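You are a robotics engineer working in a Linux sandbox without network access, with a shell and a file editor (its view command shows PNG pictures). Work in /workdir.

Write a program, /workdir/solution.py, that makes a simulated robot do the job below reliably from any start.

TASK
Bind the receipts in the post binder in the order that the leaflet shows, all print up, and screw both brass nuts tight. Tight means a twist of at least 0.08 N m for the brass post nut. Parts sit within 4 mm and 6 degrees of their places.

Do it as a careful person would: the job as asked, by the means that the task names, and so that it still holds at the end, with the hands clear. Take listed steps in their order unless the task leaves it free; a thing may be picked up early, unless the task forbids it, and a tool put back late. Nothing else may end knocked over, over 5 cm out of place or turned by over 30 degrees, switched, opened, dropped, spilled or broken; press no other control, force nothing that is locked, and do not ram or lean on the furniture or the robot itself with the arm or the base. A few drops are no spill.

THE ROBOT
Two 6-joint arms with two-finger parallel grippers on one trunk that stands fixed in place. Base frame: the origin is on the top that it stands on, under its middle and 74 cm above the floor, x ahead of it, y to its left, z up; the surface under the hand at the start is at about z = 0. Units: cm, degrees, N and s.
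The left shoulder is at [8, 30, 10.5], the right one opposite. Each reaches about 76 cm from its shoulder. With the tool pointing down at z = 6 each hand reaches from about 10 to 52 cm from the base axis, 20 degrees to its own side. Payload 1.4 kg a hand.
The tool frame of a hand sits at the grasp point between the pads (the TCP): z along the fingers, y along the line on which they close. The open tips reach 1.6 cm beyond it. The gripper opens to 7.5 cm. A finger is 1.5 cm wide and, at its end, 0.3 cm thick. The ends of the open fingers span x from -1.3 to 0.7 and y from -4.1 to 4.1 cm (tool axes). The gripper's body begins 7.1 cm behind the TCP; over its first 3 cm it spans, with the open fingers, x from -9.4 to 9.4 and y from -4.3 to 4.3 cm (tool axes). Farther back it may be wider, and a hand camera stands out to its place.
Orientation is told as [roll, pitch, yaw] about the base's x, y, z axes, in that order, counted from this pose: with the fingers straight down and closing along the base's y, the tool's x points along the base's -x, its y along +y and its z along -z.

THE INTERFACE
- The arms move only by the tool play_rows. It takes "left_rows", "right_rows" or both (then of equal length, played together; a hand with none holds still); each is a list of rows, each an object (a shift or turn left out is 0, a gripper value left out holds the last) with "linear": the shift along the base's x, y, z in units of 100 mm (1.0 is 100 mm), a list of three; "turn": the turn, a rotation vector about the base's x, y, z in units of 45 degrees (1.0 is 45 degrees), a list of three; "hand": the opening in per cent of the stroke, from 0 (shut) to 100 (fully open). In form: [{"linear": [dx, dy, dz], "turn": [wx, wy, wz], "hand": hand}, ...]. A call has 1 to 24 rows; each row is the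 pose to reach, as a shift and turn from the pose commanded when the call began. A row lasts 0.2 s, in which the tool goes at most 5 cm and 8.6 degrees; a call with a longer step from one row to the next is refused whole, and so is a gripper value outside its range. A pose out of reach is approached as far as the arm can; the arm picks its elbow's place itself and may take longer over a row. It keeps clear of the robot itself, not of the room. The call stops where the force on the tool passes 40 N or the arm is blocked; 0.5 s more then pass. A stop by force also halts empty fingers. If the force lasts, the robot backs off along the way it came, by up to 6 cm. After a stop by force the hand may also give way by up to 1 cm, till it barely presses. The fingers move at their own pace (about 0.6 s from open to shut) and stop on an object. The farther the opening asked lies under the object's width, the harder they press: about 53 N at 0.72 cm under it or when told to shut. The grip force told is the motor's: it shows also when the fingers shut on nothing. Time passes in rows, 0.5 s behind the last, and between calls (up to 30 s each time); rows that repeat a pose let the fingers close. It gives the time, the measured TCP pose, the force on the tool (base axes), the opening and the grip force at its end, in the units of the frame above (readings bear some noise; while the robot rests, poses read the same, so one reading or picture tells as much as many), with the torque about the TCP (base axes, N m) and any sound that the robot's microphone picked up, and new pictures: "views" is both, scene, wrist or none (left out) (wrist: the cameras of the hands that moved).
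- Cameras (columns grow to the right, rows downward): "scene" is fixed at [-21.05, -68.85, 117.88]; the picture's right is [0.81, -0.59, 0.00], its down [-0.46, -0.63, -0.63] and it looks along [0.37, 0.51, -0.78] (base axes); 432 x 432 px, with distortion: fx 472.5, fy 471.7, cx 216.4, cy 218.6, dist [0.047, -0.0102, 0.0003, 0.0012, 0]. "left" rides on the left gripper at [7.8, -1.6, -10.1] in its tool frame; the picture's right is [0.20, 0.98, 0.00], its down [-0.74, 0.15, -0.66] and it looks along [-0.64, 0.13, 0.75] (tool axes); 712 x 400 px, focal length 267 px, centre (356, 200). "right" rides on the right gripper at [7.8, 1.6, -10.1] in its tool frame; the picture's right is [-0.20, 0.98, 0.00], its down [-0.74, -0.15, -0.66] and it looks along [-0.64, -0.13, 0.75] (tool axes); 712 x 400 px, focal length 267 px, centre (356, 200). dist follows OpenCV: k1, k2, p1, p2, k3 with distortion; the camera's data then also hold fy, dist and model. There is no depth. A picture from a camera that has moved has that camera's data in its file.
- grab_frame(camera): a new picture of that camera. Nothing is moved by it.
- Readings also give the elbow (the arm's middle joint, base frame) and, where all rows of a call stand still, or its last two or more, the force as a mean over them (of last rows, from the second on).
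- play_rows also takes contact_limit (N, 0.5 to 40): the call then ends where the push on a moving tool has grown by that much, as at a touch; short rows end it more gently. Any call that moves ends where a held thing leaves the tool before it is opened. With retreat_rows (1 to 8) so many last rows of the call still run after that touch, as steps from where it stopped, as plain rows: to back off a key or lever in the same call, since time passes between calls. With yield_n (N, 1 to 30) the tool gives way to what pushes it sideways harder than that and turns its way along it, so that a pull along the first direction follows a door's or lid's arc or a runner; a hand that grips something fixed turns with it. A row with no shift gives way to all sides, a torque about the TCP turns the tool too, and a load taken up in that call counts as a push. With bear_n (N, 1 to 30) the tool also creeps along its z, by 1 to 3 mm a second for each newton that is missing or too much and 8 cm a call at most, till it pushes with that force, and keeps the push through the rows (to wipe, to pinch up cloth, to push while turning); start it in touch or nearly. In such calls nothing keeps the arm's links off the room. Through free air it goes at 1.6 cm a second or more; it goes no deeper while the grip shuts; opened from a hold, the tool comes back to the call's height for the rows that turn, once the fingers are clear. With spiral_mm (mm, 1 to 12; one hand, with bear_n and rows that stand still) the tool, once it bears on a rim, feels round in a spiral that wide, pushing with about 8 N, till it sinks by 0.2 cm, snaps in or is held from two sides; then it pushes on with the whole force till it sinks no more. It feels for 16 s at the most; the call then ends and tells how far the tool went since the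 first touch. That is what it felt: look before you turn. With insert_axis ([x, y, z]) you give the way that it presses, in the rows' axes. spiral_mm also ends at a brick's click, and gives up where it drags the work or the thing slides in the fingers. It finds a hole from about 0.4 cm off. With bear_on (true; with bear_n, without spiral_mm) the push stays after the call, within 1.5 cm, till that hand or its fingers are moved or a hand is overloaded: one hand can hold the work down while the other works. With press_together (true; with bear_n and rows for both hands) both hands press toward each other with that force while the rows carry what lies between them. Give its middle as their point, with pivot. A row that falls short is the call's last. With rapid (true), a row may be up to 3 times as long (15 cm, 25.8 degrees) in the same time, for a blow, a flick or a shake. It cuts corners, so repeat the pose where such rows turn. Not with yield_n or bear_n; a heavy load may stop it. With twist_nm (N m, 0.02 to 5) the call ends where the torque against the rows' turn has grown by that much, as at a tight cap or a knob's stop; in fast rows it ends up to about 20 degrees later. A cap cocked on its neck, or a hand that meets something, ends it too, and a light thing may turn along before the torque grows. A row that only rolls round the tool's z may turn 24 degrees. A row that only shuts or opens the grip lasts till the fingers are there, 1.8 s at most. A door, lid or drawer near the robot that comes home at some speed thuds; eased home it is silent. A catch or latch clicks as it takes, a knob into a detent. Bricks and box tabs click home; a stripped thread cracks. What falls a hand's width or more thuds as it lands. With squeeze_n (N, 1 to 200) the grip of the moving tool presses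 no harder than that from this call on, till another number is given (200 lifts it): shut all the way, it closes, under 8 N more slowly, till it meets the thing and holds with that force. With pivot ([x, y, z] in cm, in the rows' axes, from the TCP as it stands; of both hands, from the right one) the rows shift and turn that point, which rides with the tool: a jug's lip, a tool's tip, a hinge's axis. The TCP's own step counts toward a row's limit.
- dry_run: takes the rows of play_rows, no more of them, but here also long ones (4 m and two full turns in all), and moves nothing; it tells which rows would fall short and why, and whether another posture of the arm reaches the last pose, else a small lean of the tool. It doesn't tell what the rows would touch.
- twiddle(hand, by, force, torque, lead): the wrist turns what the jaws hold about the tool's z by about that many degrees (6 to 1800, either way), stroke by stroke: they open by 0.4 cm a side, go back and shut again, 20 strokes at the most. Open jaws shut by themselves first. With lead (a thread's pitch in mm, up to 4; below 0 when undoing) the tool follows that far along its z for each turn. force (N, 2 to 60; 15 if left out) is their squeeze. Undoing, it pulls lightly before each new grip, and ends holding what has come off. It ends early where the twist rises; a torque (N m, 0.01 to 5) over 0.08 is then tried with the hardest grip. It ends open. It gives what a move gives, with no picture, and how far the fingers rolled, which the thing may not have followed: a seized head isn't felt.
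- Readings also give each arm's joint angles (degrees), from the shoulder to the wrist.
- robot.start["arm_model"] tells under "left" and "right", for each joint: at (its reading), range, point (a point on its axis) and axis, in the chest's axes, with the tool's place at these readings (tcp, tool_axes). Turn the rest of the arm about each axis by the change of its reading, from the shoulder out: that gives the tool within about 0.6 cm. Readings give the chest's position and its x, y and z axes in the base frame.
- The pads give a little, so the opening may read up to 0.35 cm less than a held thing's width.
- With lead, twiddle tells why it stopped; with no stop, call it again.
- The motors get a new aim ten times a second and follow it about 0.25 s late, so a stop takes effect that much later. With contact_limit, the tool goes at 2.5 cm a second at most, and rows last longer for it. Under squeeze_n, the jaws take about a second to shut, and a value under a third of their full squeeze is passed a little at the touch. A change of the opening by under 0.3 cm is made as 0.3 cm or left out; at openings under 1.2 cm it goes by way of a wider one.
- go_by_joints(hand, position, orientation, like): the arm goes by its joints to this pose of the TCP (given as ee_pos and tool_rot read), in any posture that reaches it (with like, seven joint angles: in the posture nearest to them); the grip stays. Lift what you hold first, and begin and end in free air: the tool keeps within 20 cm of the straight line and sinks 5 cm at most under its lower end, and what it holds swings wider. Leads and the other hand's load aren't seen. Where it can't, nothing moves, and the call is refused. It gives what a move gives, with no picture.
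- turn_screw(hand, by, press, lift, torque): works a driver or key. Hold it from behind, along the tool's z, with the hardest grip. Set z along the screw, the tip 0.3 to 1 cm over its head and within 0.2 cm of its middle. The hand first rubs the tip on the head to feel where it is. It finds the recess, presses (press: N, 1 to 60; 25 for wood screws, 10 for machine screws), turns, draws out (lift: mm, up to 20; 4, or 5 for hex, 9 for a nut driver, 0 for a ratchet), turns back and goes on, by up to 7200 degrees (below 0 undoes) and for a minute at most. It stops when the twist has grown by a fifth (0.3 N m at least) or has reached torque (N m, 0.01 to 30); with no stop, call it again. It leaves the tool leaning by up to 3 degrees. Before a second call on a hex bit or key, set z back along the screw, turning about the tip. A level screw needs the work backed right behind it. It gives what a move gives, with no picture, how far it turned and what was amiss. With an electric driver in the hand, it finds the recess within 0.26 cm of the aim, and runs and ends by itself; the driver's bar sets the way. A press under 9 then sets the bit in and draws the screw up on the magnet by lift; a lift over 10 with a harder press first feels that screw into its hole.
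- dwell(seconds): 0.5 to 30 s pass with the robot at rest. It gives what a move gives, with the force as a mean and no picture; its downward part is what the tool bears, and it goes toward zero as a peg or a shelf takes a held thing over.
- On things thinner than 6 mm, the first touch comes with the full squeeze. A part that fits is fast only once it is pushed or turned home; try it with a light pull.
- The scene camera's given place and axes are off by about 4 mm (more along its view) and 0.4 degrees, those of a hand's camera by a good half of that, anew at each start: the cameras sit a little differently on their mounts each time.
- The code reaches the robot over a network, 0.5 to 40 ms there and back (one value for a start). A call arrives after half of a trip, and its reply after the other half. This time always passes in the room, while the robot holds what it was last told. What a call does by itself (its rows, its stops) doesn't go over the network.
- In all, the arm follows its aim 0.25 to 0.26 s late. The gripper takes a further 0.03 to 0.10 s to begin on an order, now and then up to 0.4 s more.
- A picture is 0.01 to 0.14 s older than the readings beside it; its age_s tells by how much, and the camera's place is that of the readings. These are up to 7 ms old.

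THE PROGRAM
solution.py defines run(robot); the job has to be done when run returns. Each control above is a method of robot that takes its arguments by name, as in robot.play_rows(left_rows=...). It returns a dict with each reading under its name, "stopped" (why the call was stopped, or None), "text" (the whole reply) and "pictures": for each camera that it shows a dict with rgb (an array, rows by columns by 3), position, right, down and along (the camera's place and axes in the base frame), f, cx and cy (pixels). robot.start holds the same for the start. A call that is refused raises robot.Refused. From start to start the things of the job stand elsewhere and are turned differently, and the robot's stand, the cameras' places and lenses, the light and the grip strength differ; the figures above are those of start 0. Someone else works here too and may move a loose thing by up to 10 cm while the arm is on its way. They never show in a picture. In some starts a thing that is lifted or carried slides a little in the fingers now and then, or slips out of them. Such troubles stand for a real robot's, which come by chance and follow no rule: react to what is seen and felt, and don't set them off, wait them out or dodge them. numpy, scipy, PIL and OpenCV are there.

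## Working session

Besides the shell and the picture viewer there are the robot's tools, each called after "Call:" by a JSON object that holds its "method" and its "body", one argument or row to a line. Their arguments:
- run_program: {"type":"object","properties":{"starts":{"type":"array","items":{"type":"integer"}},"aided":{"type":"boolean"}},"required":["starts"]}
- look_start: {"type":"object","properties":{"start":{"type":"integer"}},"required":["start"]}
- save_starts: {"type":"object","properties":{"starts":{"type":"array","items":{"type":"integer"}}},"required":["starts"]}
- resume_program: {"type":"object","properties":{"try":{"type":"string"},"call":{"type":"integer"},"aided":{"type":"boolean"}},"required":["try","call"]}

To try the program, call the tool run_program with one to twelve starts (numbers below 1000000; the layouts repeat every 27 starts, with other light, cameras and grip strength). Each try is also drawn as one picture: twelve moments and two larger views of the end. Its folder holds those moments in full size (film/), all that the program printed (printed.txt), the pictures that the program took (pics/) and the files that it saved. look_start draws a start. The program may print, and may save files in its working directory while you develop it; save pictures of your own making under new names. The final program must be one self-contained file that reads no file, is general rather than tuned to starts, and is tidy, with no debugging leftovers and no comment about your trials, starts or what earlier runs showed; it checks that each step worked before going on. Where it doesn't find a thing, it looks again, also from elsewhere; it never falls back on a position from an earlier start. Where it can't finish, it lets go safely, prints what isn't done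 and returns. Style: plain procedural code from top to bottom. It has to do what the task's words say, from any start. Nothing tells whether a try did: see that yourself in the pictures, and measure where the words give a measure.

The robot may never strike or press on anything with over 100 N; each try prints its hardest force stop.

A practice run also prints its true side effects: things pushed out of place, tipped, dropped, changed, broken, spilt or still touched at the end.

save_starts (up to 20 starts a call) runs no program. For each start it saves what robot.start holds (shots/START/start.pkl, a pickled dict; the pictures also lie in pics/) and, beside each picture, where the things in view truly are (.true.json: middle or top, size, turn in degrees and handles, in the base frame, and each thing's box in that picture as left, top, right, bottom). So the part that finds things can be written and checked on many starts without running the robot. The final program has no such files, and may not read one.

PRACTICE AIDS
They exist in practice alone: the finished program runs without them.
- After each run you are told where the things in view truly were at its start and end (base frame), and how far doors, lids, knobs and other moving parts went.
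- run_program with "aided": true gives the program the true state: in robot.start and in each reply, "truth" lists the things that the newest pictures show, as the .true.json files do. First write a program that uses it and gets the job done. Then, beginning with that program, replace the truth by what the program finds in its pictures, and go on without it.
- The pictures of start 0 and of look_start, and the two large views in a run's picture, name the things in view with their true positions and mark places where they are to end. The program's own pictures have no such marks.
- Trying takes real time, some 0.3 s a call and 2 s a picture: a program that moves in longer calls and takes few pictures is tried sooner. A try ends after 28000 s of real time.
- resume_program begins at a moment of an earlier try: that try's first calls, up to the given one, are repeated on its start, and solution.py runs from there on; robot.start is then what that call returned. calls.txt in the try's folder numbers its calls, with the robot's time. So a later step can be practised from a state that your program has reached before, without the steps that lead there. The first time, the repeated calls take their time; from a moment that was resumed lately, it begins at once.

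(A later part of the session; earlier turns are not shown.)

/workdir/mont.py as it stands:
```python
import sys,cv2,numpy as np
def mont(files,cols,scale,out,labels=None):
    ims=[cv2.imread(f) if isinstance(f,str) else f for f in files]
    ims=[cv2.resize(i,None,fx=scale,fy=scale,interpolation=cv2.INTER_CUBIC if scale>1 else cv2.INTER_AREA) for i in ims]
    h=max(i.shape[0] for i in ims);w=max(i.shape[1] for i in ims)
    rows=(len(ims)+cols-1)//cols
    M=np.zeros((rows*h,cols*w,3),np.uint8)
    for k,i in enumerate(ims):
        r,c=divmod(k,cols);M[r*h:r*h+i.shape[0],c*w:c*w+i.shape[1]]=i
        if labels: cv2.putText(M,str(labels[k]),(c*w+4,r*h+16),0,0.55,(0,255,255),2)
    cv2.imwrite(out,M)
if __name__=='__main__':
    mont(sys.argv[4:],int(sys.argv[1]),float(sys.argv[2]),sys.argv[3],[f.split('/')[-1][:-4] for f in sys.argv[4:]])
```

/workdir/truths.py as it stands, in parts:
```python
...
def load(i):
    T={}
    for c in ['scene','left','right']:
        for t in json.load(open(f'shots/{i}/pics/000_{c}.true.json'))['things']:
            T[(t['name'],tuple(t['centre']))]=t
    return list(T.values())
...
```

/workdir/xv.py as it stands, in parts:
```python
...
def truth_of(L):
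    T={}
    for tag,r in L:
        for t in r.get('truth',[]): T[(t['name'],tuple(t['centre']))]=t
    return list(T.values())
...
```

Call:
{"method": "run_program", "body": {
  "starts": [0]
}}

```text
start 0: the program ran to its end; ended at 503 s after 247 calls; force stops 0; side effects: none; picture: runs/015_start0/film.png
truly, at the start (base frame, cm): green tab card middle [24.2, 39.5, 1.4], turned 9.0 degrees; green banded receipt bundle middle [39.1, -38.7, 0.5], turned 35.0 degrees; orange tab card middle [47.6, 31.4, 1.4], turned -11.0 degrees; orange banded receipt bundle middle [22.5, -25.1, 0.5], turned 23.0 degrees; blue tab card middle [26.8, 22.5, 1.4], turned 9.0 degrees; blue banded receipt bundle middle [61.9, -27.4, 0.5], turned 103.0 degrees; red tab card middle [46.0, 23.0, 1.4], turned -11.0 degrees; red banded receipt bundle middle [17.6, 0.3, 0.5], turned -56.0 degrees; yellow tab card middle [25.5, 31.0, 1.4], turned 9.0 degrees; yellow banded receipt bundle middle [41.6, -14.4, 0.5], turned 10.0 degrees; binder front cover middle [48.5, 40.0, 1.6], turned -11.0 degrees; steel clamp strip middle [49.0, -3.0, 1.6], turned -117.0 degrees; brass post nut middle [45.6, -24.4, 0.7], turned -151.0 degrees; brass post nut middle [37.8, -26.4, 0.7], turned -145.0 degrees; card rest middle [46.9, 31.6, 0.7], turned -101.0 degrees; card rest middle [24.8, 30.9, 0.7], turned -81.0 degrees
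truly, at the end (base frame, cm): green tab card middle [24.2, 39.5, 1.4], turned 9.0 degrees; green banded receipt bundle middle [39.1, -38.7, 0.5], turned 35.0 degrees; orange tab card middle [47.6, 31.4, 1.4], turned -11.0 degrees; orange banded receipt bundle middle [22.5, -25.1, 0.5], turned 23.0 degrees; blue tab card middle [26.8, 22.5, 1.4], turned 9.0 degrees; blue banded receipt bundle middle [61.9, -27.4, 0.5], turned 103.0 degrees; red tab card middle [46.0, 23.0, 1.4], turned -11.0 degrees; red banded receipt bundle middle [17.6, 0.3, 0.5], turned -56.0 degrees; yellow tab card middle [25.5, 31.0, 1.4], turned 9.0 degrees; yellow banded receipt bundle middle [41.6, -14.4, 0.5], turned 10.0 degrees; binder front cover middle [48.5, 40.0, 1.6], turned -11.0 degrees; steel clamp strip middle [49.0, -3.0, 1.6], turned -117.0 degrees; brass post nut middle [45.6, -24.4, 0.7], turned -151.0 degrees; brass post nut middle [37.8, -26.4, 0.7], turned -145.0 degrees; card rest middle [46.9, 31.6, 0.7], turned -101.0 degrees; card rest middle [24.8, 30.9, 0.7], turned -81.0 degrees
[ 46.98  26.52  70.62  82.86  90.   -43.02]
wrist 2 4 [-0.08  0.03 -0.05 -0.07 -0.2  -0.06] [0.07 0.06 0.11 0.26 0.07 0.14]
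wrist 1 2 [ 0.02  0.03  0.13 -0.22 -0.17 -0.11] [0.08 0.04 0.09 0.22 0.09 0.16]
wrist 1 1 [-0.01 -0.   -0.03  0.09 -0.13 -0.12] [0.04 0.05 0.08 0.23 0.09 0.1 ]
wrist 0.6 1 [-0.01  0.03 -0.02 -0.11 -0.14 -0.12] [0.06 0.04 0.07 0.12 0.08 0.11]
wrist 1.5 10 [-0.   -0.01  0.09 -0.21 -0.1  -0.12] [0.04 0.05 0.23 0.2  0.08 0.15]
stroke 6 [ 0.01  2.    0.18 -0.06 -0.05 -0.03 -0.41 -0.19  0.2  -0.1 ] [0.07 0.22 0.04 0.09 0.03 0.02 0.48 0.3  0.06 0.12]
stroke 14 [ 0.01  1.98  0.15 -0.03 -0.02 -0.01 -0.36 -0.26  0.22 -0.13] [0.08 0.19 0.1  0.1  0.03 0.03 0.34 0.47 0.11 0.25]
stroke 2 [ 0.    2.17  0.09 -0.04 -0.06  0.01 -0.29 -0.    0.27 -0.3 ] [0.02 0.22 0.06 0.06 0.05 0.04 0.12 0.22 0.16 0.19]
stroke 6 [ 0.02  2.02  0.08  0.02 -0.02  0.   -0.4  -0.14  0.13 -0.15] [0.02 0.2  0.11 0.06 0.06 0.04 0.12 0.33 0.2  0.25]
[ 11.93  -0.3  103.77  76.54  90.   101.93]
wrist 2 4 [ 0.06  0.04  0.03 -0.21 -0.12 -0.1 ] [0.06 0.04 0.05 0.25 0.08 0.11]
wrist 1 2 [ 0.03  0.06  0.   -0.3  -0.1  -0.08] [0.11 0.02 0.03 0.18 0.08 0.15]
wrist 1 1 [-0.02  0.02 -0.03 -0.12 -0.11 -0.21] [0.05 0.04 0.05 0.28 0.11 0.14]
wrist 0.6 1 [ 0.01 -0.04  0.04 -0.19 -0.07 -0.15] [0.07 0.03 0.04 0.14 0.12 0.1 ]
wrist 1.5 10 [-0.02 -0.02  0.03 -0.27 -0.07 -0.06] [0.06 0.05 0.06 0.11 0.12 0.15]
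stroke 6 [-0.01  2.46  0.14 -0.04 -0.02 -0.02 -0.46 -0.09  0.27 -0.32] [0.12 0.18 0.02 0.02 0.04 0.06 0.18 0.62 0.19 0.4 ]
stroke 14 [-0.04  2.22  0.18 -0.09 -0.03 -0.05 -0.4  -0.16  0.28 -0.38] [0.09 0.12 0.04 0.03 0.04 0.07 0.31 0.41 0.19 0.29]
stroke 2 [-0.02  2.45  0.19 -0.06 -0.04 -0.05 -0.61 -0.1   0.25 -0.38] [0.09 0.16 0.08 0.09 0.03 0.07 0.13 0.52 0.17 0.39]
stroke 6 [-0.11  2.35  0.13 -0.   -0.02 -0.07 -0.43 -0.55  0.07 -0.07] [0.13 0.18 0.05 0.09 0.04 0.07 0.41 0.53 0.11 0.16]
```

```bash
cd /workdir && cat runs/015*/printed.txt
```

```text
[ 46.98  26.52  70.62  82.86  90.   -43.02]
wrist 2 4 [-0.08  0.03 -0.05 -0.07 -0.2  -0.06] [0.07 0.06 0.11 0.26 0.07 0.14]
wrist 1 2 [ 0.02  0.03  0.13 -0.22 -0.17 -0.11] [0.08 0.04 0.09 0.22 0.09 0.16]
wrist 1 1 [-0.01 -0.   -0.03  0.09 -0.13 -0.12] [0.04 0.05 0.08 0.23 0.09 0.1 ]
wrist 0.6 1 [-0.01  0.03 -0.02 -0.11 -0.14 -0.12] [0.06 0.04 0.07 0.12 0.08 0.11]
wrist 1.5 10 [-0.   -0.01  0.09 -0.21 -0.1  -0.12] [0.04 0.05 0.23 0.2  0.08 0.15]
stroke 6 [ 0.01  2.    0.18 -0.06 -0.05 -0.03 -0.41 -0.19  0.2  -0.1 ] [0.07 0.22 0.04 0.09 0.03 0.02 0.48 0.3  0.06 0.12]
stroke 14 [ 0.01  1.98  0.15 -0.03 -0.02 -0.01 -0.36 -0.26  0.22 -0.13] [0.08 0.19 0.1  0.1  0.03 0.03 0.34 0.47 0.11 0.25]
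stroke 2 [ 0.    2.17  0.09 -0.04 -0.06  0.01 -0.29 -0.    0.27 -0.3 ] [0.02 0.22 0.06 0.06 0.05 0.04 0.12 0.22 0.16 0.19]
stroke 6 [ 0.02  2.02  0.08  0.02 -0.02  0.   -0.4  -0.14  0.13 -0.15] [0.02 0.2  0.11 0.06 0.06 0.04 0.12 0.33 0.2  0.25]
[ 11.93  -0.3  103.77  76.54  90.   101.93]
wrist 2 4 [ 0.06  0.04  0.03 -0.21 -0.12 -0.1 ] [0.06 0.04 0.05 0.25 0.08 0.11]
wrist 1 2 [ 0.03  0.06  0.   -0.3  -0.1  -0.08] [0.11 0.02 0.03 0.18 0.08 0.15]
wrist 1 1 [-0.02  0.02 -0.03 -0.12 -0.11 -0.21] [0.05 0.04 0.05 0.28 0.11 0.14]
wrist 0.6 1 [ 0.01 -0.04  0.04 -0.19 -0.07 -0.15] [0.07 0.03 0.04 0.14 0.12 0.1 ]
wrist 1.5 10 [-0.02 -0.02  0.03 -0.27 -0.07 -0.06] [0.06 0.05 0.06 0.11 0.12 0.15]
stroke 6 [-0.01  2.46  0.14 -0.04 -0.02 -0.02 -0.46 -0.09  0.27 -0.32] [0.12 0.18 0.02 0.02 0.04 0.06 0.18 0.62 0.19 0.4 ]
stroke 14 [-0.04  2.22  0.18 -0.09 -0.03 -0.05 -0.4  -0.16  0.28 -0.38] [0.09 0.12 0.04 0.03 0.04 0.07 0.31 0.41 0.19 0.29]
stroke 2 [-0.02  2.45  0.19 -0.06 -0.04 -0.05 -0.61 -0.1   0.25 -0.38] [0.09 0.16 0.08 0.09 0.03 0.07 0.13 0.52 0.17 0.39]
stroke 6 [-0.11  2.35  0.13 -0.   -0.02 -0.07 -0.43 -0.55  0.07 -0.07] [0.13 0.18 0.05 0.09 0.04 0.07 0.41 0.53 0.11 0.16]
```

```bash
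cd /workdir
python3 - <<'E'
from dv import *
from xv import truth_of
for t in truth_of(pickle.load(open('runs/007_start3/log.pkl','rb'))):
    if not any(k in t['name'] for k in('bundle','tab card','nut')): print(t['name'],t['centre'][0],round(t['centre'][1]-7.4,1),t['size'],t['foot_top_z'])
mont([f'shots/{i}/pics/000_scene.png' for i in (14,21,23,11,17,5)],3,1.3,'v/a.png',[14,21,23,11,17,5])
E
```

```text
binder front cover 46.1 37.1 [13.6, 5.6, 0.5] [1.3, 1.8]
steel clamp strip 43.1 -3.3 [11.0, 1.6, 0.5] [1.3, 1.8]
card rest 45.8 28.5 [25.0, 10.0, 1.3] [0.0, 1.3]
card rest 20.9 24.7 [25.0, 10.0, 1.3] [0.0, 1.3]
blue gear 33.5 -60.4 [6.0, 6.0, 1.8] [0.0, 1.8]
black gear 25.5 -60.4 [5.7, 5.7, 1.9] [0.0, 1.9]
binder back board 32.5 0.0 [15.6, 6.8, 8.3] [0.0, 8.3]
bar rest 43.1 -3.3 [9.0, 4.0, 1.3] [0.0, 1.3]
small red stamp 30.5 49.1 [2.5, 1.9, 5.8] [0.0, 5.8]
small black stamp 23.0 49.1 [2.5, 1.9, 5.8] [0.0, 5.8]
```

View /workdir/v/a.png

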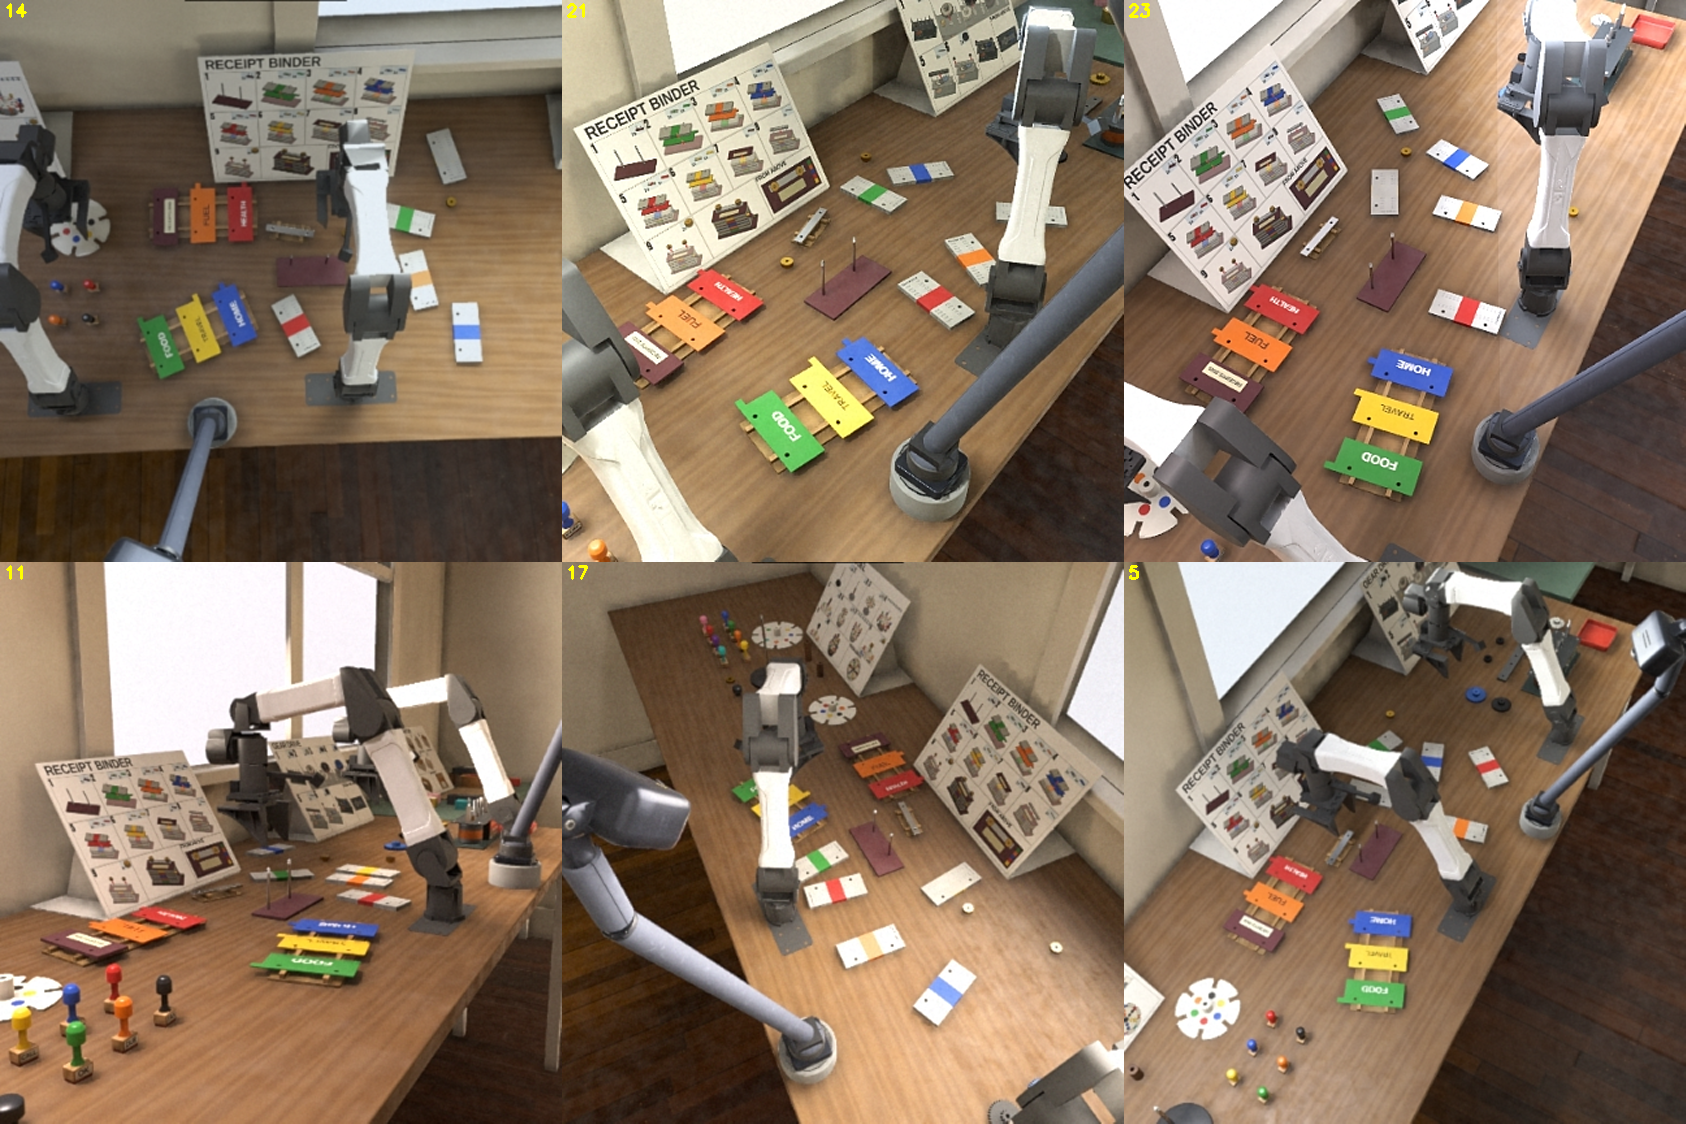

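```bash
cd /workdir; ls; cat mk; cat src/a_core.py
```

```text
__pycache__
dev.py
dv.py
e1.py
e2.py
e3.py
e4.py
e5.py
e6.py
e7.py
mk
mont.py
off1.py
off2.py
off3.py
pics
pics.py
runs
shots
solution.py
src
start0
t1.py
t2.py
t3.py
truths.py
v
x1.py
xlib.py
xv.py
#!/bin/bash
cd /workdir; cat src/a_core.py src/b_vision.py dev.py "$@" > solution.py; python3 -m py_compile solution.py
"""Binds the receipts in the post binder.  Units: cm, degrees, N.  Poses are 4 x 4 matrices."""
import cv2
import numpy as np
from scipy.spatial.transform import Rotation

# ---------------------------------------------------------------- the robot

SIDE = {"left": 1, "right": -1}
DOWN = np.diag([-1.0, 1.0, -1.0, 1.0])
LIMITS = np.array([[-148, 173], [-88, 118], [2, 175], [-88, 88], [2, 178], [-118, 118]], float)
LAG = np.array([0.3, 1.0, 1.0, 0.8, 0.85, 0.9])  # how far friction keeps a joint behind its command
SLACK = np.array([0.25, 0.08, 0.08, 0.15, 0.3, 0.2])  # play between a motor and its link
FINGER_END = 1.6
FINGER_MIDDLE = -0.2

arms = {}
room = {}


class Trouble(Exception):
    """A step did not work."""


# ---------------------------------------------------------------- geometry

def shift(x=0.0, y=0.0, z=0.0):
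    pose = np.eye(4)
    pose[:3, 3] = x, y, z
    return pose


def turn(x=0.0, y=0.0, z=0.0):
    pose = np.eye(4)
    pose[:3, :3] = cv2.Rodrigues(np.radians([x, y, z]))[0]
    return pose


def nudge(step):
    return shift(*step[:3]) @ turn(*step[3:])


def turn_of(pose):
    return Rotation.from_matrix(pose[:3, :3]).as_rotvec(degrees=True)


def yaw_of(pose):
    return np.degrees(np.arctan2(pose[1, 0], pose[0, 0]))


def wrap(angle):
    return (angle + 180) % 360 - 180


def inverse(pose):
    return np.linalg.inv(pose)


def carry(pose, points):
    return np.asarray(points) @ pose[:3, :3].T + pose[:3, 3]


def lying(x, y, z, yaw):
    return shift(x, y, z) @ turn(z=yaw)


def levelled(pose, z):
    return lying(pose[0, 3], pose[1, 3], z, yaw_of(pose))


def slopes(function, at, step=1e-3):
    """The value of a vector function and its Jacobian."""
    value = function(at)
    return value, np.stack([(function(at + step * unit) - value) / step for unit in np.eye(len(at))], axis=-1)


# ---------------------------------------------------------------- kinematics

def links(hand, q):
    """The frames of the elbow, the wrist's pitch joint and the tool."""
    side = SIDE[hand]
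    elbow = shift(6, 30 * side, 10.5) @ turn(z=-side * q[0]) @ shift(x=2) @ turn(y=q[1]) @ shift(z=26.4)
    wrist = elbow @ turn(y=q[2]) @ shift(-6, 0, 24.5) @ turn(y=q[3])
    tool = wrist @ shift(z=7.4) @ turn(x=-side * (q[4] - 90)) @ turn(z=-side * q[5]) @ shift(4.4, 0, 16.63)
    return elbow, wrist, tool


def forward(hand, q):
    return links(hand, q)[2]


def backward(hand, pose):
    """The joint angles for a tool pose, or None if the arm is too short."""
    side = SIDE[hand]
    x, y, z = carry(pose, [-4.4, 0, -16.63]) - [6, 30 * side, 10.5]
    swing = np.degrees(np.arctan2(y, x))
    local = turn(z=-swing) @ pose
    sideways = np.degrees(np.arcsin(np.clip(-local[1, 2], -1, 1)))
    pitch = np.arctan2(local[0, 2], local[2, 2]) % (2 * np.pi)
    out, up = np.hypot(x, y) - 2 - 7.4 * np.sin(pitch), z - 7.4 * np.cos(pitch)
    upper, lower = 26.4, np.hypot(6, 24.5)
    cosine = (out ** 2 + up ** 2 - upper ** 2 - lower ** 2) / (2 * upper * lower)
    if abs(cosine) > 1:
        return None
    bend = np.arccos(cosine)
    shoulder = np.degrees(np.arctan2(out, up) - np.arctan2(lower * np.sin(bend), upper + lower * cosine))
    elbow = np.degrees(bend + np.arctan2(6, 24.5))
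    pitch = np.degrees(pitch)
    roll = yaw_of(turn(x=-sideways) @ turn(y=-pitch) @ local)
    return np.array([-side * swing, shoulder, elbow, pitch - shoulder - elbow, 90 - side * sideways, -side * roll])


def tool_pose(hand):
    """Where the tool truly is: its readings with the offsets that the pictures have shown."""
    return forward(hand, arms[hand]["q"] + arms[hand]["offset"])


def joints_for(hand, pose):
    """The joint readings at which the tool is truly at this pose, or None."""
    q = backward(hand, pose)
    return None if q is None else q - arms[hand]["offset"]


def leeway(q):
    """How many degrees the joints are from their ends, and the elbow from being straight."""
    if q is None:
        return -99.0
    return min((q - LIMITS[:, 0]).min(), (LIMITS[:, 1] - q).min(), (q[2] - 22) / 3)


# ---------------------------------------------------------------- moving

def read_pose(reply, hand):
    pose = shift(*reply[hand + "_ee_pos"])
    pose[:3, :3] = Rotation.from_euler("xyz", reply[hand + "_tool_rot"], degrees=True).as_matrix()
    return pose @ DOWN


def take_readings(reply):
    for hand, arm in arms.items():
        q = backward(hand, read_pose(reply, hand))
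        arm["q"] = np.delete(reply[hand + "_joint angles"], 2) if q is None else q
        arm["width"] = reply[hand + "_gripper_width"]


def start_arms(robot):
    room["robot"] = robot
    for hand, side in SIDE.items():
        mount = shift(7.81, -1.61 * side, -10.09)
        mount[:3, :3] = [[0.2030 * side, -0.7386, -0.6428], [0.9792, 0.1531 * side, 0.1332 * side], [0, -0.6565, 0.7543]]
        arms[hand] = dict(aim=read_pose(robot.start, hand), bias=np.zeros(6), offset=np.zeros(6),
                          doubt=np.eye(6) * 2.0 ** 2, mount=mount, held=None)
    take_readings(robot.start)
    for arm in arms.values():
        arm["seen_at"] = arm["q"]


def play(hand, commands, opening=None, **options):
    """Sends the joint commands as rows.  False if they were cut short."""
    arm = arms[hand]
    aims = [arm["aim"]]
    for command in commands:
        first, last = aims[-1], forward(hand, np.clip(command, LIMITS[:, 0] + 0.7, LIMITS[:, 1] - 0.7))
        way, rotation = last[:3, 3] - first[:3, 3], turn_of(last @ inverse(first))
        count = int(max(np.linalg.norm(way) / 4.9, np.linalg.norm(rotation) / 8.4)) + 1
        for part in np.arange(1, count + 1) / count:
            aims.append(turn(*rotation * part) @ first)
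            aims[-1][:3, 3] = first[:3, 3] + way * part
    for begin in range(1, len(aims), 24):
        rows = []
        for aim in aims[begin:begin + 24]:
            rows.append({"linear": ((aim - arm["aim"])[:3, 3] / 10).tolist(),
                         "turn": (turn_of(aim @ inverse(arm["aim"])) / 45).tolist()})
            if opening is not None:
                rows[-1]["hand"] = float(np.clip(opening / 7.5 * 100, 0, 100))
        reply = room["robot"].play_rows(**{hand + "_rows": rows}, **options)
        take_readings(reply)
        arm["aim"] = aims[begin:begin + 24][-1]
        if reply["stopped"] or "out of reach" in reply["text"]:
            arm["aim"], arm["bias"] = read_pose(reply, hand), np.zeros(6)
            return False
    return True


def follow(hand, path, opening=None, free=True, fine=0.12):
    """Moves through joint readings, with each joint's command ahead by what its friction takes."""
    arm = arms[hand]
    last, push, commands = arm["q"], np.zeros(6), []
    for q in path:
        moves = np.abs(q - last) > fine
        push, last = np.where(moves, np.sign(q - last), push), np.where(moves, q, last)
        commands.append(q + arm["bias"] + push * LAG)
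    if len(commands) > 2:
        commands.append(commands[-1])
    done = play(hand, commands, opening)
    if done and free:
        excess = backward(hand, arm["aim"]) - arm["q"] - arm["bias"] - push * LAG
        arm["bias"] += np.where(push != 0, excess, 0) * (0.5 if len(path) > 1 else 1.0)
    return done


def joint_line(hand, first, last, pace=1.0):
    """Steps from one set of joint angles to another, slow at both ends."""
    a, b = forward(hand, first), forward(hand, last)
    size = max(np.linalg.norm((a - b)[:3, 3]) / 3.0, np.abs(last - first).max() / 5.5) / pace
    count = int(size + min(size, 1.0)) + 1
    parts = np.arange(1, count + 1) / count
    return [first + (last - first) * part for part in (parts + parts ** 2 * (3 - 2 * parts)) / 2]


def straight_line(hand, pose, pace=1.0):
    """Joint steps that take the tool straight to a pose near by."""
    first = tool_pose(hand)
    way, rotation = pose[:3, 3] - first[:3, 3], turn_of(pose @ inverse(first))
    count = int(max(np.linalg.norm(way) / 1.5, np.linalg.norm(rotation) / 4) / pace) + 1
    path = []
    for part in np.arange(1, count + 1) / count:
        between = turn(*rotation * part) @ first
        between[:3, 3] = first[:3, 3] + way * part
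        path.append(joints_for(hand, between))
    if any(q is None for q in path):
        raise Trouble("out of reach")
    return path


def slide(hand, pose, opening=None, free=True, pace=1.0):
    return follow(hand, straight_line(hand, pose, pace), opening, free)


def settle(hand, pose, within=0.15, tries=4):
    """Corrects the joints until the tool is read at the pose."""
    for _ in range(tries):
        error = inverse(pose) @ tool_pose(hand)
        if np.linalg.norm(error[:3, 3]) < within and np.linalg.norm(turn_of(error)) < 6 * within:
            break
        slide(hand, pose)


def set_fingers(hand, opening, squeeze=None):
    options = {} if squeeze is None else {"squeeze_n": squeeze}
    return play(hand, [backward(hand, arms[hand]["aim"])], opening, **options)
```

```bash
cd /workdir; cat src/b_vision.py
```

```text
# ---------------------------------------------------------------- the things

ORDER = ["green", "orange", "blue", "red", "yellow"]  # from the bottom up, each card under its bundle
REST_TOP = 1.3
POST_TOP = 8.3
POSTS = np.array([[-4.0, 1.7, 0.0], [4.0, 1.7, 0.0]])

# A thing's frame lies on its top face, midway between its holes, with x along it.
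SHAPES = {
    "board": dict(size=(15.6, 6.8, 0.5), middle=0.7, colour="maroon", holes=[]),
    "bundle": dict(size=(13.0, 5.6, 0.9), middle=0.0, colour="paper", holes=POSTS),
    "cover": dict(size=(13.6, 5.6, 0.5), middle=0.0, colour="maroon", holes=POSTS),
    "strip": dict(size=(11.0, 1.6, 0.5), middle=0.0, colour="steel", holes=POSTS * [1, 0, 0]),
    "nut": dict(size=(2.2, 2.2, 0.75), middle=0.0, colour="brass", holes=[]),
}
for number, colour in enumerate(ORDER):
    SHAPES[colour + " card"] = dict(size=(13.0, 5.6, 0.2), middle=0.0, colour=colour, holes=POSTS, tab=2.2 - 1.1 * number)

# Colours as log(red / green), log(blue / green).
WOOD = np.array([0.23, -0.24])
HUES = dict(paper=(0.01, -0.04), steel=(0.01, -0.02), red=(0.88, -0.04), orange=(0.55, -0.62), yellow=(0.1, -0.85),
            green=(-0.62, -0.55), blue=(-0.33, 0.62), maroon=(0.38, 0.05), brass=(0.25, -0.85))

# The outlines of the two fingers in the right hand's picture, shut and open.
FINGER_OUTLINES = np.array([
    [[(349, 163), (355, 180), (366, 317), (486, 313), (503, 350), (503, 400), (263, 400), (263, 354), (284, 283)],
     [(277, 175), (288, 193), (298, 327), (342, 327), (355, 360), (355, 400), (139, 400), (139, 364), (178, 293)]],
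    [[(352, 163), (367, 200), (430, 282), (437, 312), (440, 366), (440, 400), (350, 400), (350, 340), (347, 175)],
     [(431, 148), (463, 182), (577, 265), (598, 293), (548, 366), (555, 400), (466, 400), (464, 340), (428, 160)]]])


# ---------------------------------------------------------------- seeing

def clear_of_fingers(hand, width):
    covered = np.zeros((400, 712), np.uint8)
    for shut, wide in FINGER_OUTLINES:
        cv2.fillPoly(covered, [np.int32(shut + (wide - shut) * width / 7.5)], 1)
    cv2.fillPoly(covered, [np.int32([(195, 374), (500, 349), (520, 400), (195, 400)])], 1)
    covered = cv2.dilate(covered, cv2.getStructuringElement(cv2.MORPH_ELLIPSE, (15, 15)))
    covered[:3] = covered[-3:] = covered[:, :3] = covered[:, -3:] = 1
    return np.float32(1 - (covered if hand == "right" else covered[:, ::-1]))


def make_view(hand, picture):
    arm = arms[hand]
    smooth = cv2.GaussianBlur(np.float32(picture["rgb"]), (0, 0), 0.6)
    logs = np.log(smooth + 10)
    hue = logs[..., [0, 2]] - logs[..., [1]]
    wooden = np.float32(np.linalg.norm(hue - WOOD, axis=2) < 0.15)[::8, ::8] + 1e-3
    wood_light = cv2.GaussianBlur(logs[::8, ::8, 2] * wooden, (0, 0), 7) / cv2.GaussianBlur(wooden, (0, 0), 7)
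    return dict(hand=hand, rgb=smooth, hue=hue, light=logs[..., 2] - cv2.resize(wood_light, (712, 400)),
                clear=clear_of_fingers(hand, arm["width"]), q=arm["q"], pose=tool_pose(hand) @ arm["mount"],
                focal=picture["f"], centre=np.array([picture["cx"], picture["cy"]]))


def look(hand):
    arm = arms[hand]
    travel = np.abs(arm["q"] - arm["seen_at"]).max()
    arm["doubt"] = arm["doubt"] + np.eye(6) * (0.004 * travel) ** 2
    arm["seen_at"] = arm["q"]
    return make_view(hand, room["robot"].grab_frame(camera=hand)["pictures"][hand])


def pixels(view, points):
    local = carry(inverse(view["pose"]), points)
    return local[..., :2] / np.maximum(local[..., 2:], 1e-3) * view["focal"] + view["centre"]


def sample(image, at):
    grid = np.float32(np.clip(at, -9, 999)).reshape(-1, at.shape[-2], 2)
    values = cv2.remap(image, grid, None, cv2.INTER_LINEAR)
    return values.reshape(at.shape[:-1] + image.shape[2:])


def likeness(view, colour):
    """For each pixel, from 0 to 1, how much more it looks like this colour than like the table."""
    if colour not in view:
        axis = HUES[colour] - WOOD
        along = (view["hue"] - WOOD) @ axis / (axis @ axis)
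        across = np.abs((view["hue"] - WOOD) @ [axis[1], -axis[0]]) / (axis @ axis)
        like = np.clip(1.3 * along, 0, 1) * np.clip(2 - 2.5 * across / np.maximum(along, 0.6), 0, 1)
        if colour == "paper":
            like *= np.clip(view["light"] / 0.4 + 0.2, 0, 1)
        view[colour] = np.float32(like)
    return view[colour]


def masks_of(shape, yaw, cell):
    """Templates of a thing's face and of the margin round it, seen from above."""
    length, width, _ = shape["size"]
    count = int(np.hypot(length + 2, width + 2) / 2 / cell)
    steps = np.arange(-count, count + 1) * cell
    x, y = carry(turn(z=-yaw), np.dstack([*np.meshgrid(steps, steps), np.zeros((len(steps),) * 2)])).T[:2]
    x, y = x.T, y.T
    outside = np.maximum(np.abs(x) - length / 2, np.abs(y) - width / 2)
    if shape["colour"] == "brass":
        outside = np.hypot(x, y) - length / 2
    face, margin = outside < -0.1, (outside > 0.2) & (outside < 1.1)
    if shape["colour"] == "paper":
        face &= np.abs(x) > 1.8
    return np.float32(face / face.sum()), np.float32(margin / margin.sum())


def candidates(view, shape, top, middle, reach, most=4, cell=0.3):
    """Rough poses at which a thing of this shape may lie with its top at this height, the best first."""
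    steps = np.arange(-reach - 8, reach + 8, cell)
    grid = np.dstack([*np.meshgrid(middle[0] + steps, middle[1] + steps), np.full((len(steps),) * 2, top)])
    at = pixels(view, grid)
    rays = grid - view["pose"][:3, 3]
    seen = sample(view["clear"], at) * (np.linalg.norm(rays[..., :2], axis=2) < -2.3 * rays[..., 2])
    seen = np.float32(seen)
    like = sample(likeness(view, shape["colour"]), at) * seen
    if shape["colour"] == "brass":
        like = np.maximum(like, sample(np.float32(np.clip(view["light"] / 0.3 - 0.7, 0, 1)), at) * seen)
    best, best_yaw = np.zeros_like(like), np.zeros_like(like)
    for yaw in [0] if shape["colour"] == "brass" else range(0, 180, 6):
        face, margin = masks_of(shape, yaw, cell)
        face_seen, margin_seen, on_face, on_margin = (cv2.filter2D(image, -1, mask, borderType=cv2.BORDER_CONSTANT)
                                                      for image in (seen, like) for mask in (face, margin))
        contrast = on_face / (face_seen + 0.01) - 1.3 * on_margin / (margin_seen + 0.01)
        score = contrast * np.clip(face_seen / 0.7, 0, 1)
        best_yaw[score > best] = yaw
        best = np.maximum(best, score)
    best[np.abs(grid[..., :2] - middle[:2]).max(axis=2) > reach] = 0
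    found = []
    while len(found) < most and best.max() > 0.25:
        peak = np.unravel_index(best.argmax(), best.shape)
        found.append(lying(*grid[peak], best_yaw[peak]) @ shift(x=-shape["middle"]))
        best[np.linalg.norm(grid - grid[peak], axis=2) < shape["size"][1] * 0.9] = 0
    return found


def circle(middle, radius, count):
    angles = np.linspace(0, 2 * np.pi, count, endpoint=False)
    outward = np.c_[np.cos(angles), np.sin(angles), np.zeros(count)]
    return middle + radius * outward, outward


def outline(shape, eye, whole_body):
    """Points on a thing's edges, with their outward directions: of its top face or, seen from eye, its whole body."""
    length, width, height = shape["size"]
    if shape["colour"] == "brass":
        points, outward = circle(np.zeros(3), length / 2, 32)
    else:
        points, outward = [], []
        for sign in (-1, 1):
            for x in np.arange(-length / 2 + 0.4, length / 2 - 0.3, 0.3):
                if shape["colour"] != "paper" or abs(x) > 1.9:
                    points.append([x + shape["middle"], sign * width / 2, 0])
                    outward.append([0, sign, 0])
            for y in np.linspace(0.3 - width / 2, width / 2 - 0.3, int(width / 0.25)):
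                if sign < 0 or abs(y - shape.get("tab", 99)) > 0.8:
                    points.append([sign * length / 2 + shape["middle"], y, 0])
                    outward.append([sign, 0, 0])
        points, outward = np.array(points), np.array(outward, float)
    if whole_body:
        points[((eye - points) * outward).sum(axis=1) > 0, 2] = -height
    return points, outward


def hole_rims(shape):
    rims = [circle(hole, 0.33, 14) for hole in shape["holes"]]
    return np.vstack([rim[0] for rim in rims]), -np.vstack([rim[1] for rim in rims])


def find_edges(view, pose, points, outward, reach, image, signed):
    """Searches across each edge point for the step in the image: where it is, which way is across, and how strong."""
    at = pixels(view, carry(pose, points))
    sideways = np.cross(outward, np.where(np.abs(outward[:, 2:]) < 0.5, [0, 0, 1], [1, 0, 0]))
    tangent = pixels(view, carry(pose, points + 0.02 * sideways)) - at
    across = tangent[:, ::-1] * [1, -1] / (np.linalg.norm(tangent, axis=1, keepdims=True) + 1e-9)
    across *= np.sign(((pixels(view, carry(pose, points + 0.02 * outward)) - at) * across).sum(axis=1, keepdims=True))
    window = 5 if signed else 3
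    steps = np.arange(-2 * reach - window, 2 * reach + window + 1) / 2
    lines = at[:, None] + steps[None, :, None] * across[:, None]
    along = across[:, None, ::-1] * [1, -1]
    profile = np.atleast_3d(sum(sample(image, lines + k * along) for k in (-1, 0, 1)) / 3)
    sums = np.cumsum(np.pad(profile, ((0, 0), (1, 0), (0, 0))), axis=1)
    k = np.arange(window, len(steps) - window)
    fall = (sums[:, k] - sums[:, k - window] - sums[:, k + window + 1] + sums[:, k + 1]) / window
    response = fall[..., 0] if signed else np.linalg.norm(fall, axis=2)
    peak = (response * (1 - 0.4 * (steps[k] / reach) ** 2)).argmax(axis=1)
    rows, inner = np.arange(len(at)), np.clip(peak, 1, len(k) - 2)
    before, strength, after = response[rows, inner - 1], response[rows, inner], response[rows, inner + 1]
    offset = steps[k][inner] + 0.25 * np.clip((before - after) / np.minimum(before - 2 * strength + after, -1e-6), -2, 2)
    seen = sample(view["clear"], at[None])[0] > 0.99
    return at + offset[:, None] * across, across, strength * (peak == inner) * seen, seen


def solve(residuals, step, spread, rounds=3, scale=0.5):
    """Robust least squares in pixels, with a prior of this spread on the unknowns.  Gives them and their covariance."""
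    prior = np.diag(1 / np.square(spread))
    for _ in range(rounds):
        value, jacobian = slopes(residuals, step)
        weighted = jacobian.T / (1 + (value / scale) ** 2)
        covariance = np.linalg.inv(weighted @ jacobian + prior)
        step = step - covariance @ (weighted @ value + prior @ step)
    return step, covariance


def fit(view, shape, guess, spread, reaches=(12, 8, 5)):
    """Fits a thing's outline to the picture.  Gives its pose, how much of the outline agrees, and how much is in view."""
    step = np.zeros(6)
    for number, reach in enumerate([*reaches, 3, 2, 2]):
        rough = number < len(reaches)
        pose = guess @ nudge(step)
        eye = carry(inverse(pose), view["pose"][:3, 3])
        points, outward = outline(shape, eye, shape["colour"] in ORDER + ["maroon"])
        if rough:
            image, least = likeness(view, shape["colour"]), 0.25
            if shape["colour"] == "paper":
                image = view["light"]
        else:
            image, least = view["rgb"], 7
            if len(shape["holes"]):
                points, outward = (np.vstack(pair) for pair in zip((points, outward), hole_rims(shape)))
        edges, across, strength, seen = find_edges(view, pose, points, outward, reach, image, rough)
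        good = strength > least

        def residuals(trial):
            return ((pixels(view, carry(guess @ nudge(trial), points[good])) - edges[good]) * across[good]).sum(axis=1)

        step, covariance = solve(residuals, step, spread, scale=reach / 4)
    agreeing = (np.abs(residuals(step)) < 0.9).sum()
    return dict(pose=guess @ nudge(step), covariance=covariance, agree=agreeing / max(seen.sum(), 1), seen=seen.mean())


def spot(view, image, pose, middle, radius):
    """The mean of an image over a disc on a thing's face, or None if that is hidden."""
    points = np.vstack([circle(np.array(middle), radius * part, 8)[0] for part in (0.5, 1)])
    at = pixels(view, carry(pose, points))[None]
    return sample(image, at)[0].mean(axis=0) if sample(view["clear"], at).min() > 0.99 else None


def hole_contrast(view, pose, holes):
    """How plainly a hole shows at the plainer of these places."""
    contrasts = [0.0]
    for hole in holes:
        inside = spot(view, view["rgb"], pose, hole, 0.2)
        rim = pixels(view, carry(pose, circle(hole, 0.65, 12)[0]))[None]
        if inside is not None:
            contrasts.append(np.linalg.norm(np.log((np.median(sample(view["rgb"], rim)[0], axis=0) + 10) / (inside + 10))))
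    return max(contrasts)


def band_colour(view, pose):
    """The colour of a bundle's band, or None if it is hidden.  The yellow band may look as pale as the paper."""
    hues = [spot(view, view["hue"], pose, (0, y, 0), 0.6) for y in (-2, -1, 0, 1, 2)]
    hues = [hue for hue in hues if hue is not None]
    if not hues:
        return None
    hue = np.median(hues, axis=0) - HUES["paper"]
    if np.linalg.norm(hue) < 0.15:
        return "yellow"
    return max(ORDER, key=lambda colour: hue @ HUES[colour] / np.linalg.norm(HUES[colour]))


def learn_offsets(view, found, top):
    """Corrects the arm's joint offsets by a thing that is known to lie level with its top at this height."""
    hand = view["hand"]
    arm = arms[hand]
    in_camera = inverse(view["pose"]) @ found["pose"]

    def unevenness(change):
        pose = forward(hand, view["q"] + change[:6]) @ arm["mount"] @ in_camera @ nudge(change[6:])
        return np.array([pose[2, 3] - top, np.degrees(pose[2, 0]), np.degrees(pose[2, 1])])

    error, jacobian = slopes(unevenness, np.r_[arm["offset"], np.zeros(6)])
    by_joint, by_fit = jacobian[:, :6], jacobian[:, 6:]
    noise = by_fit @ found["covariance"] @ by_fit.T + by_joint * SLACK ** 2 @ by_joint.T + np.diag([0.1, 0.3, 0.3]) ** 2
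    weight = np.linalg.inv(by_joint @ arm["doubt"] @ by_joint.T + noise)
    if error @ weight @ error > 20:
        return False
    gain = arm["doubt"] @ by_joint.T @ weight
    arm["offset"] = arm["offset"] - gain @ error
    arm["doubt"] = arm["doubt"] - gain @ by_joint @ arm["doubt"]
    view["pose"] = forward(hand, view["q"] + arm["offset"]) @ arm["mount"]
    found["pose"] = view["pose"] @ in_camera
    return True
```

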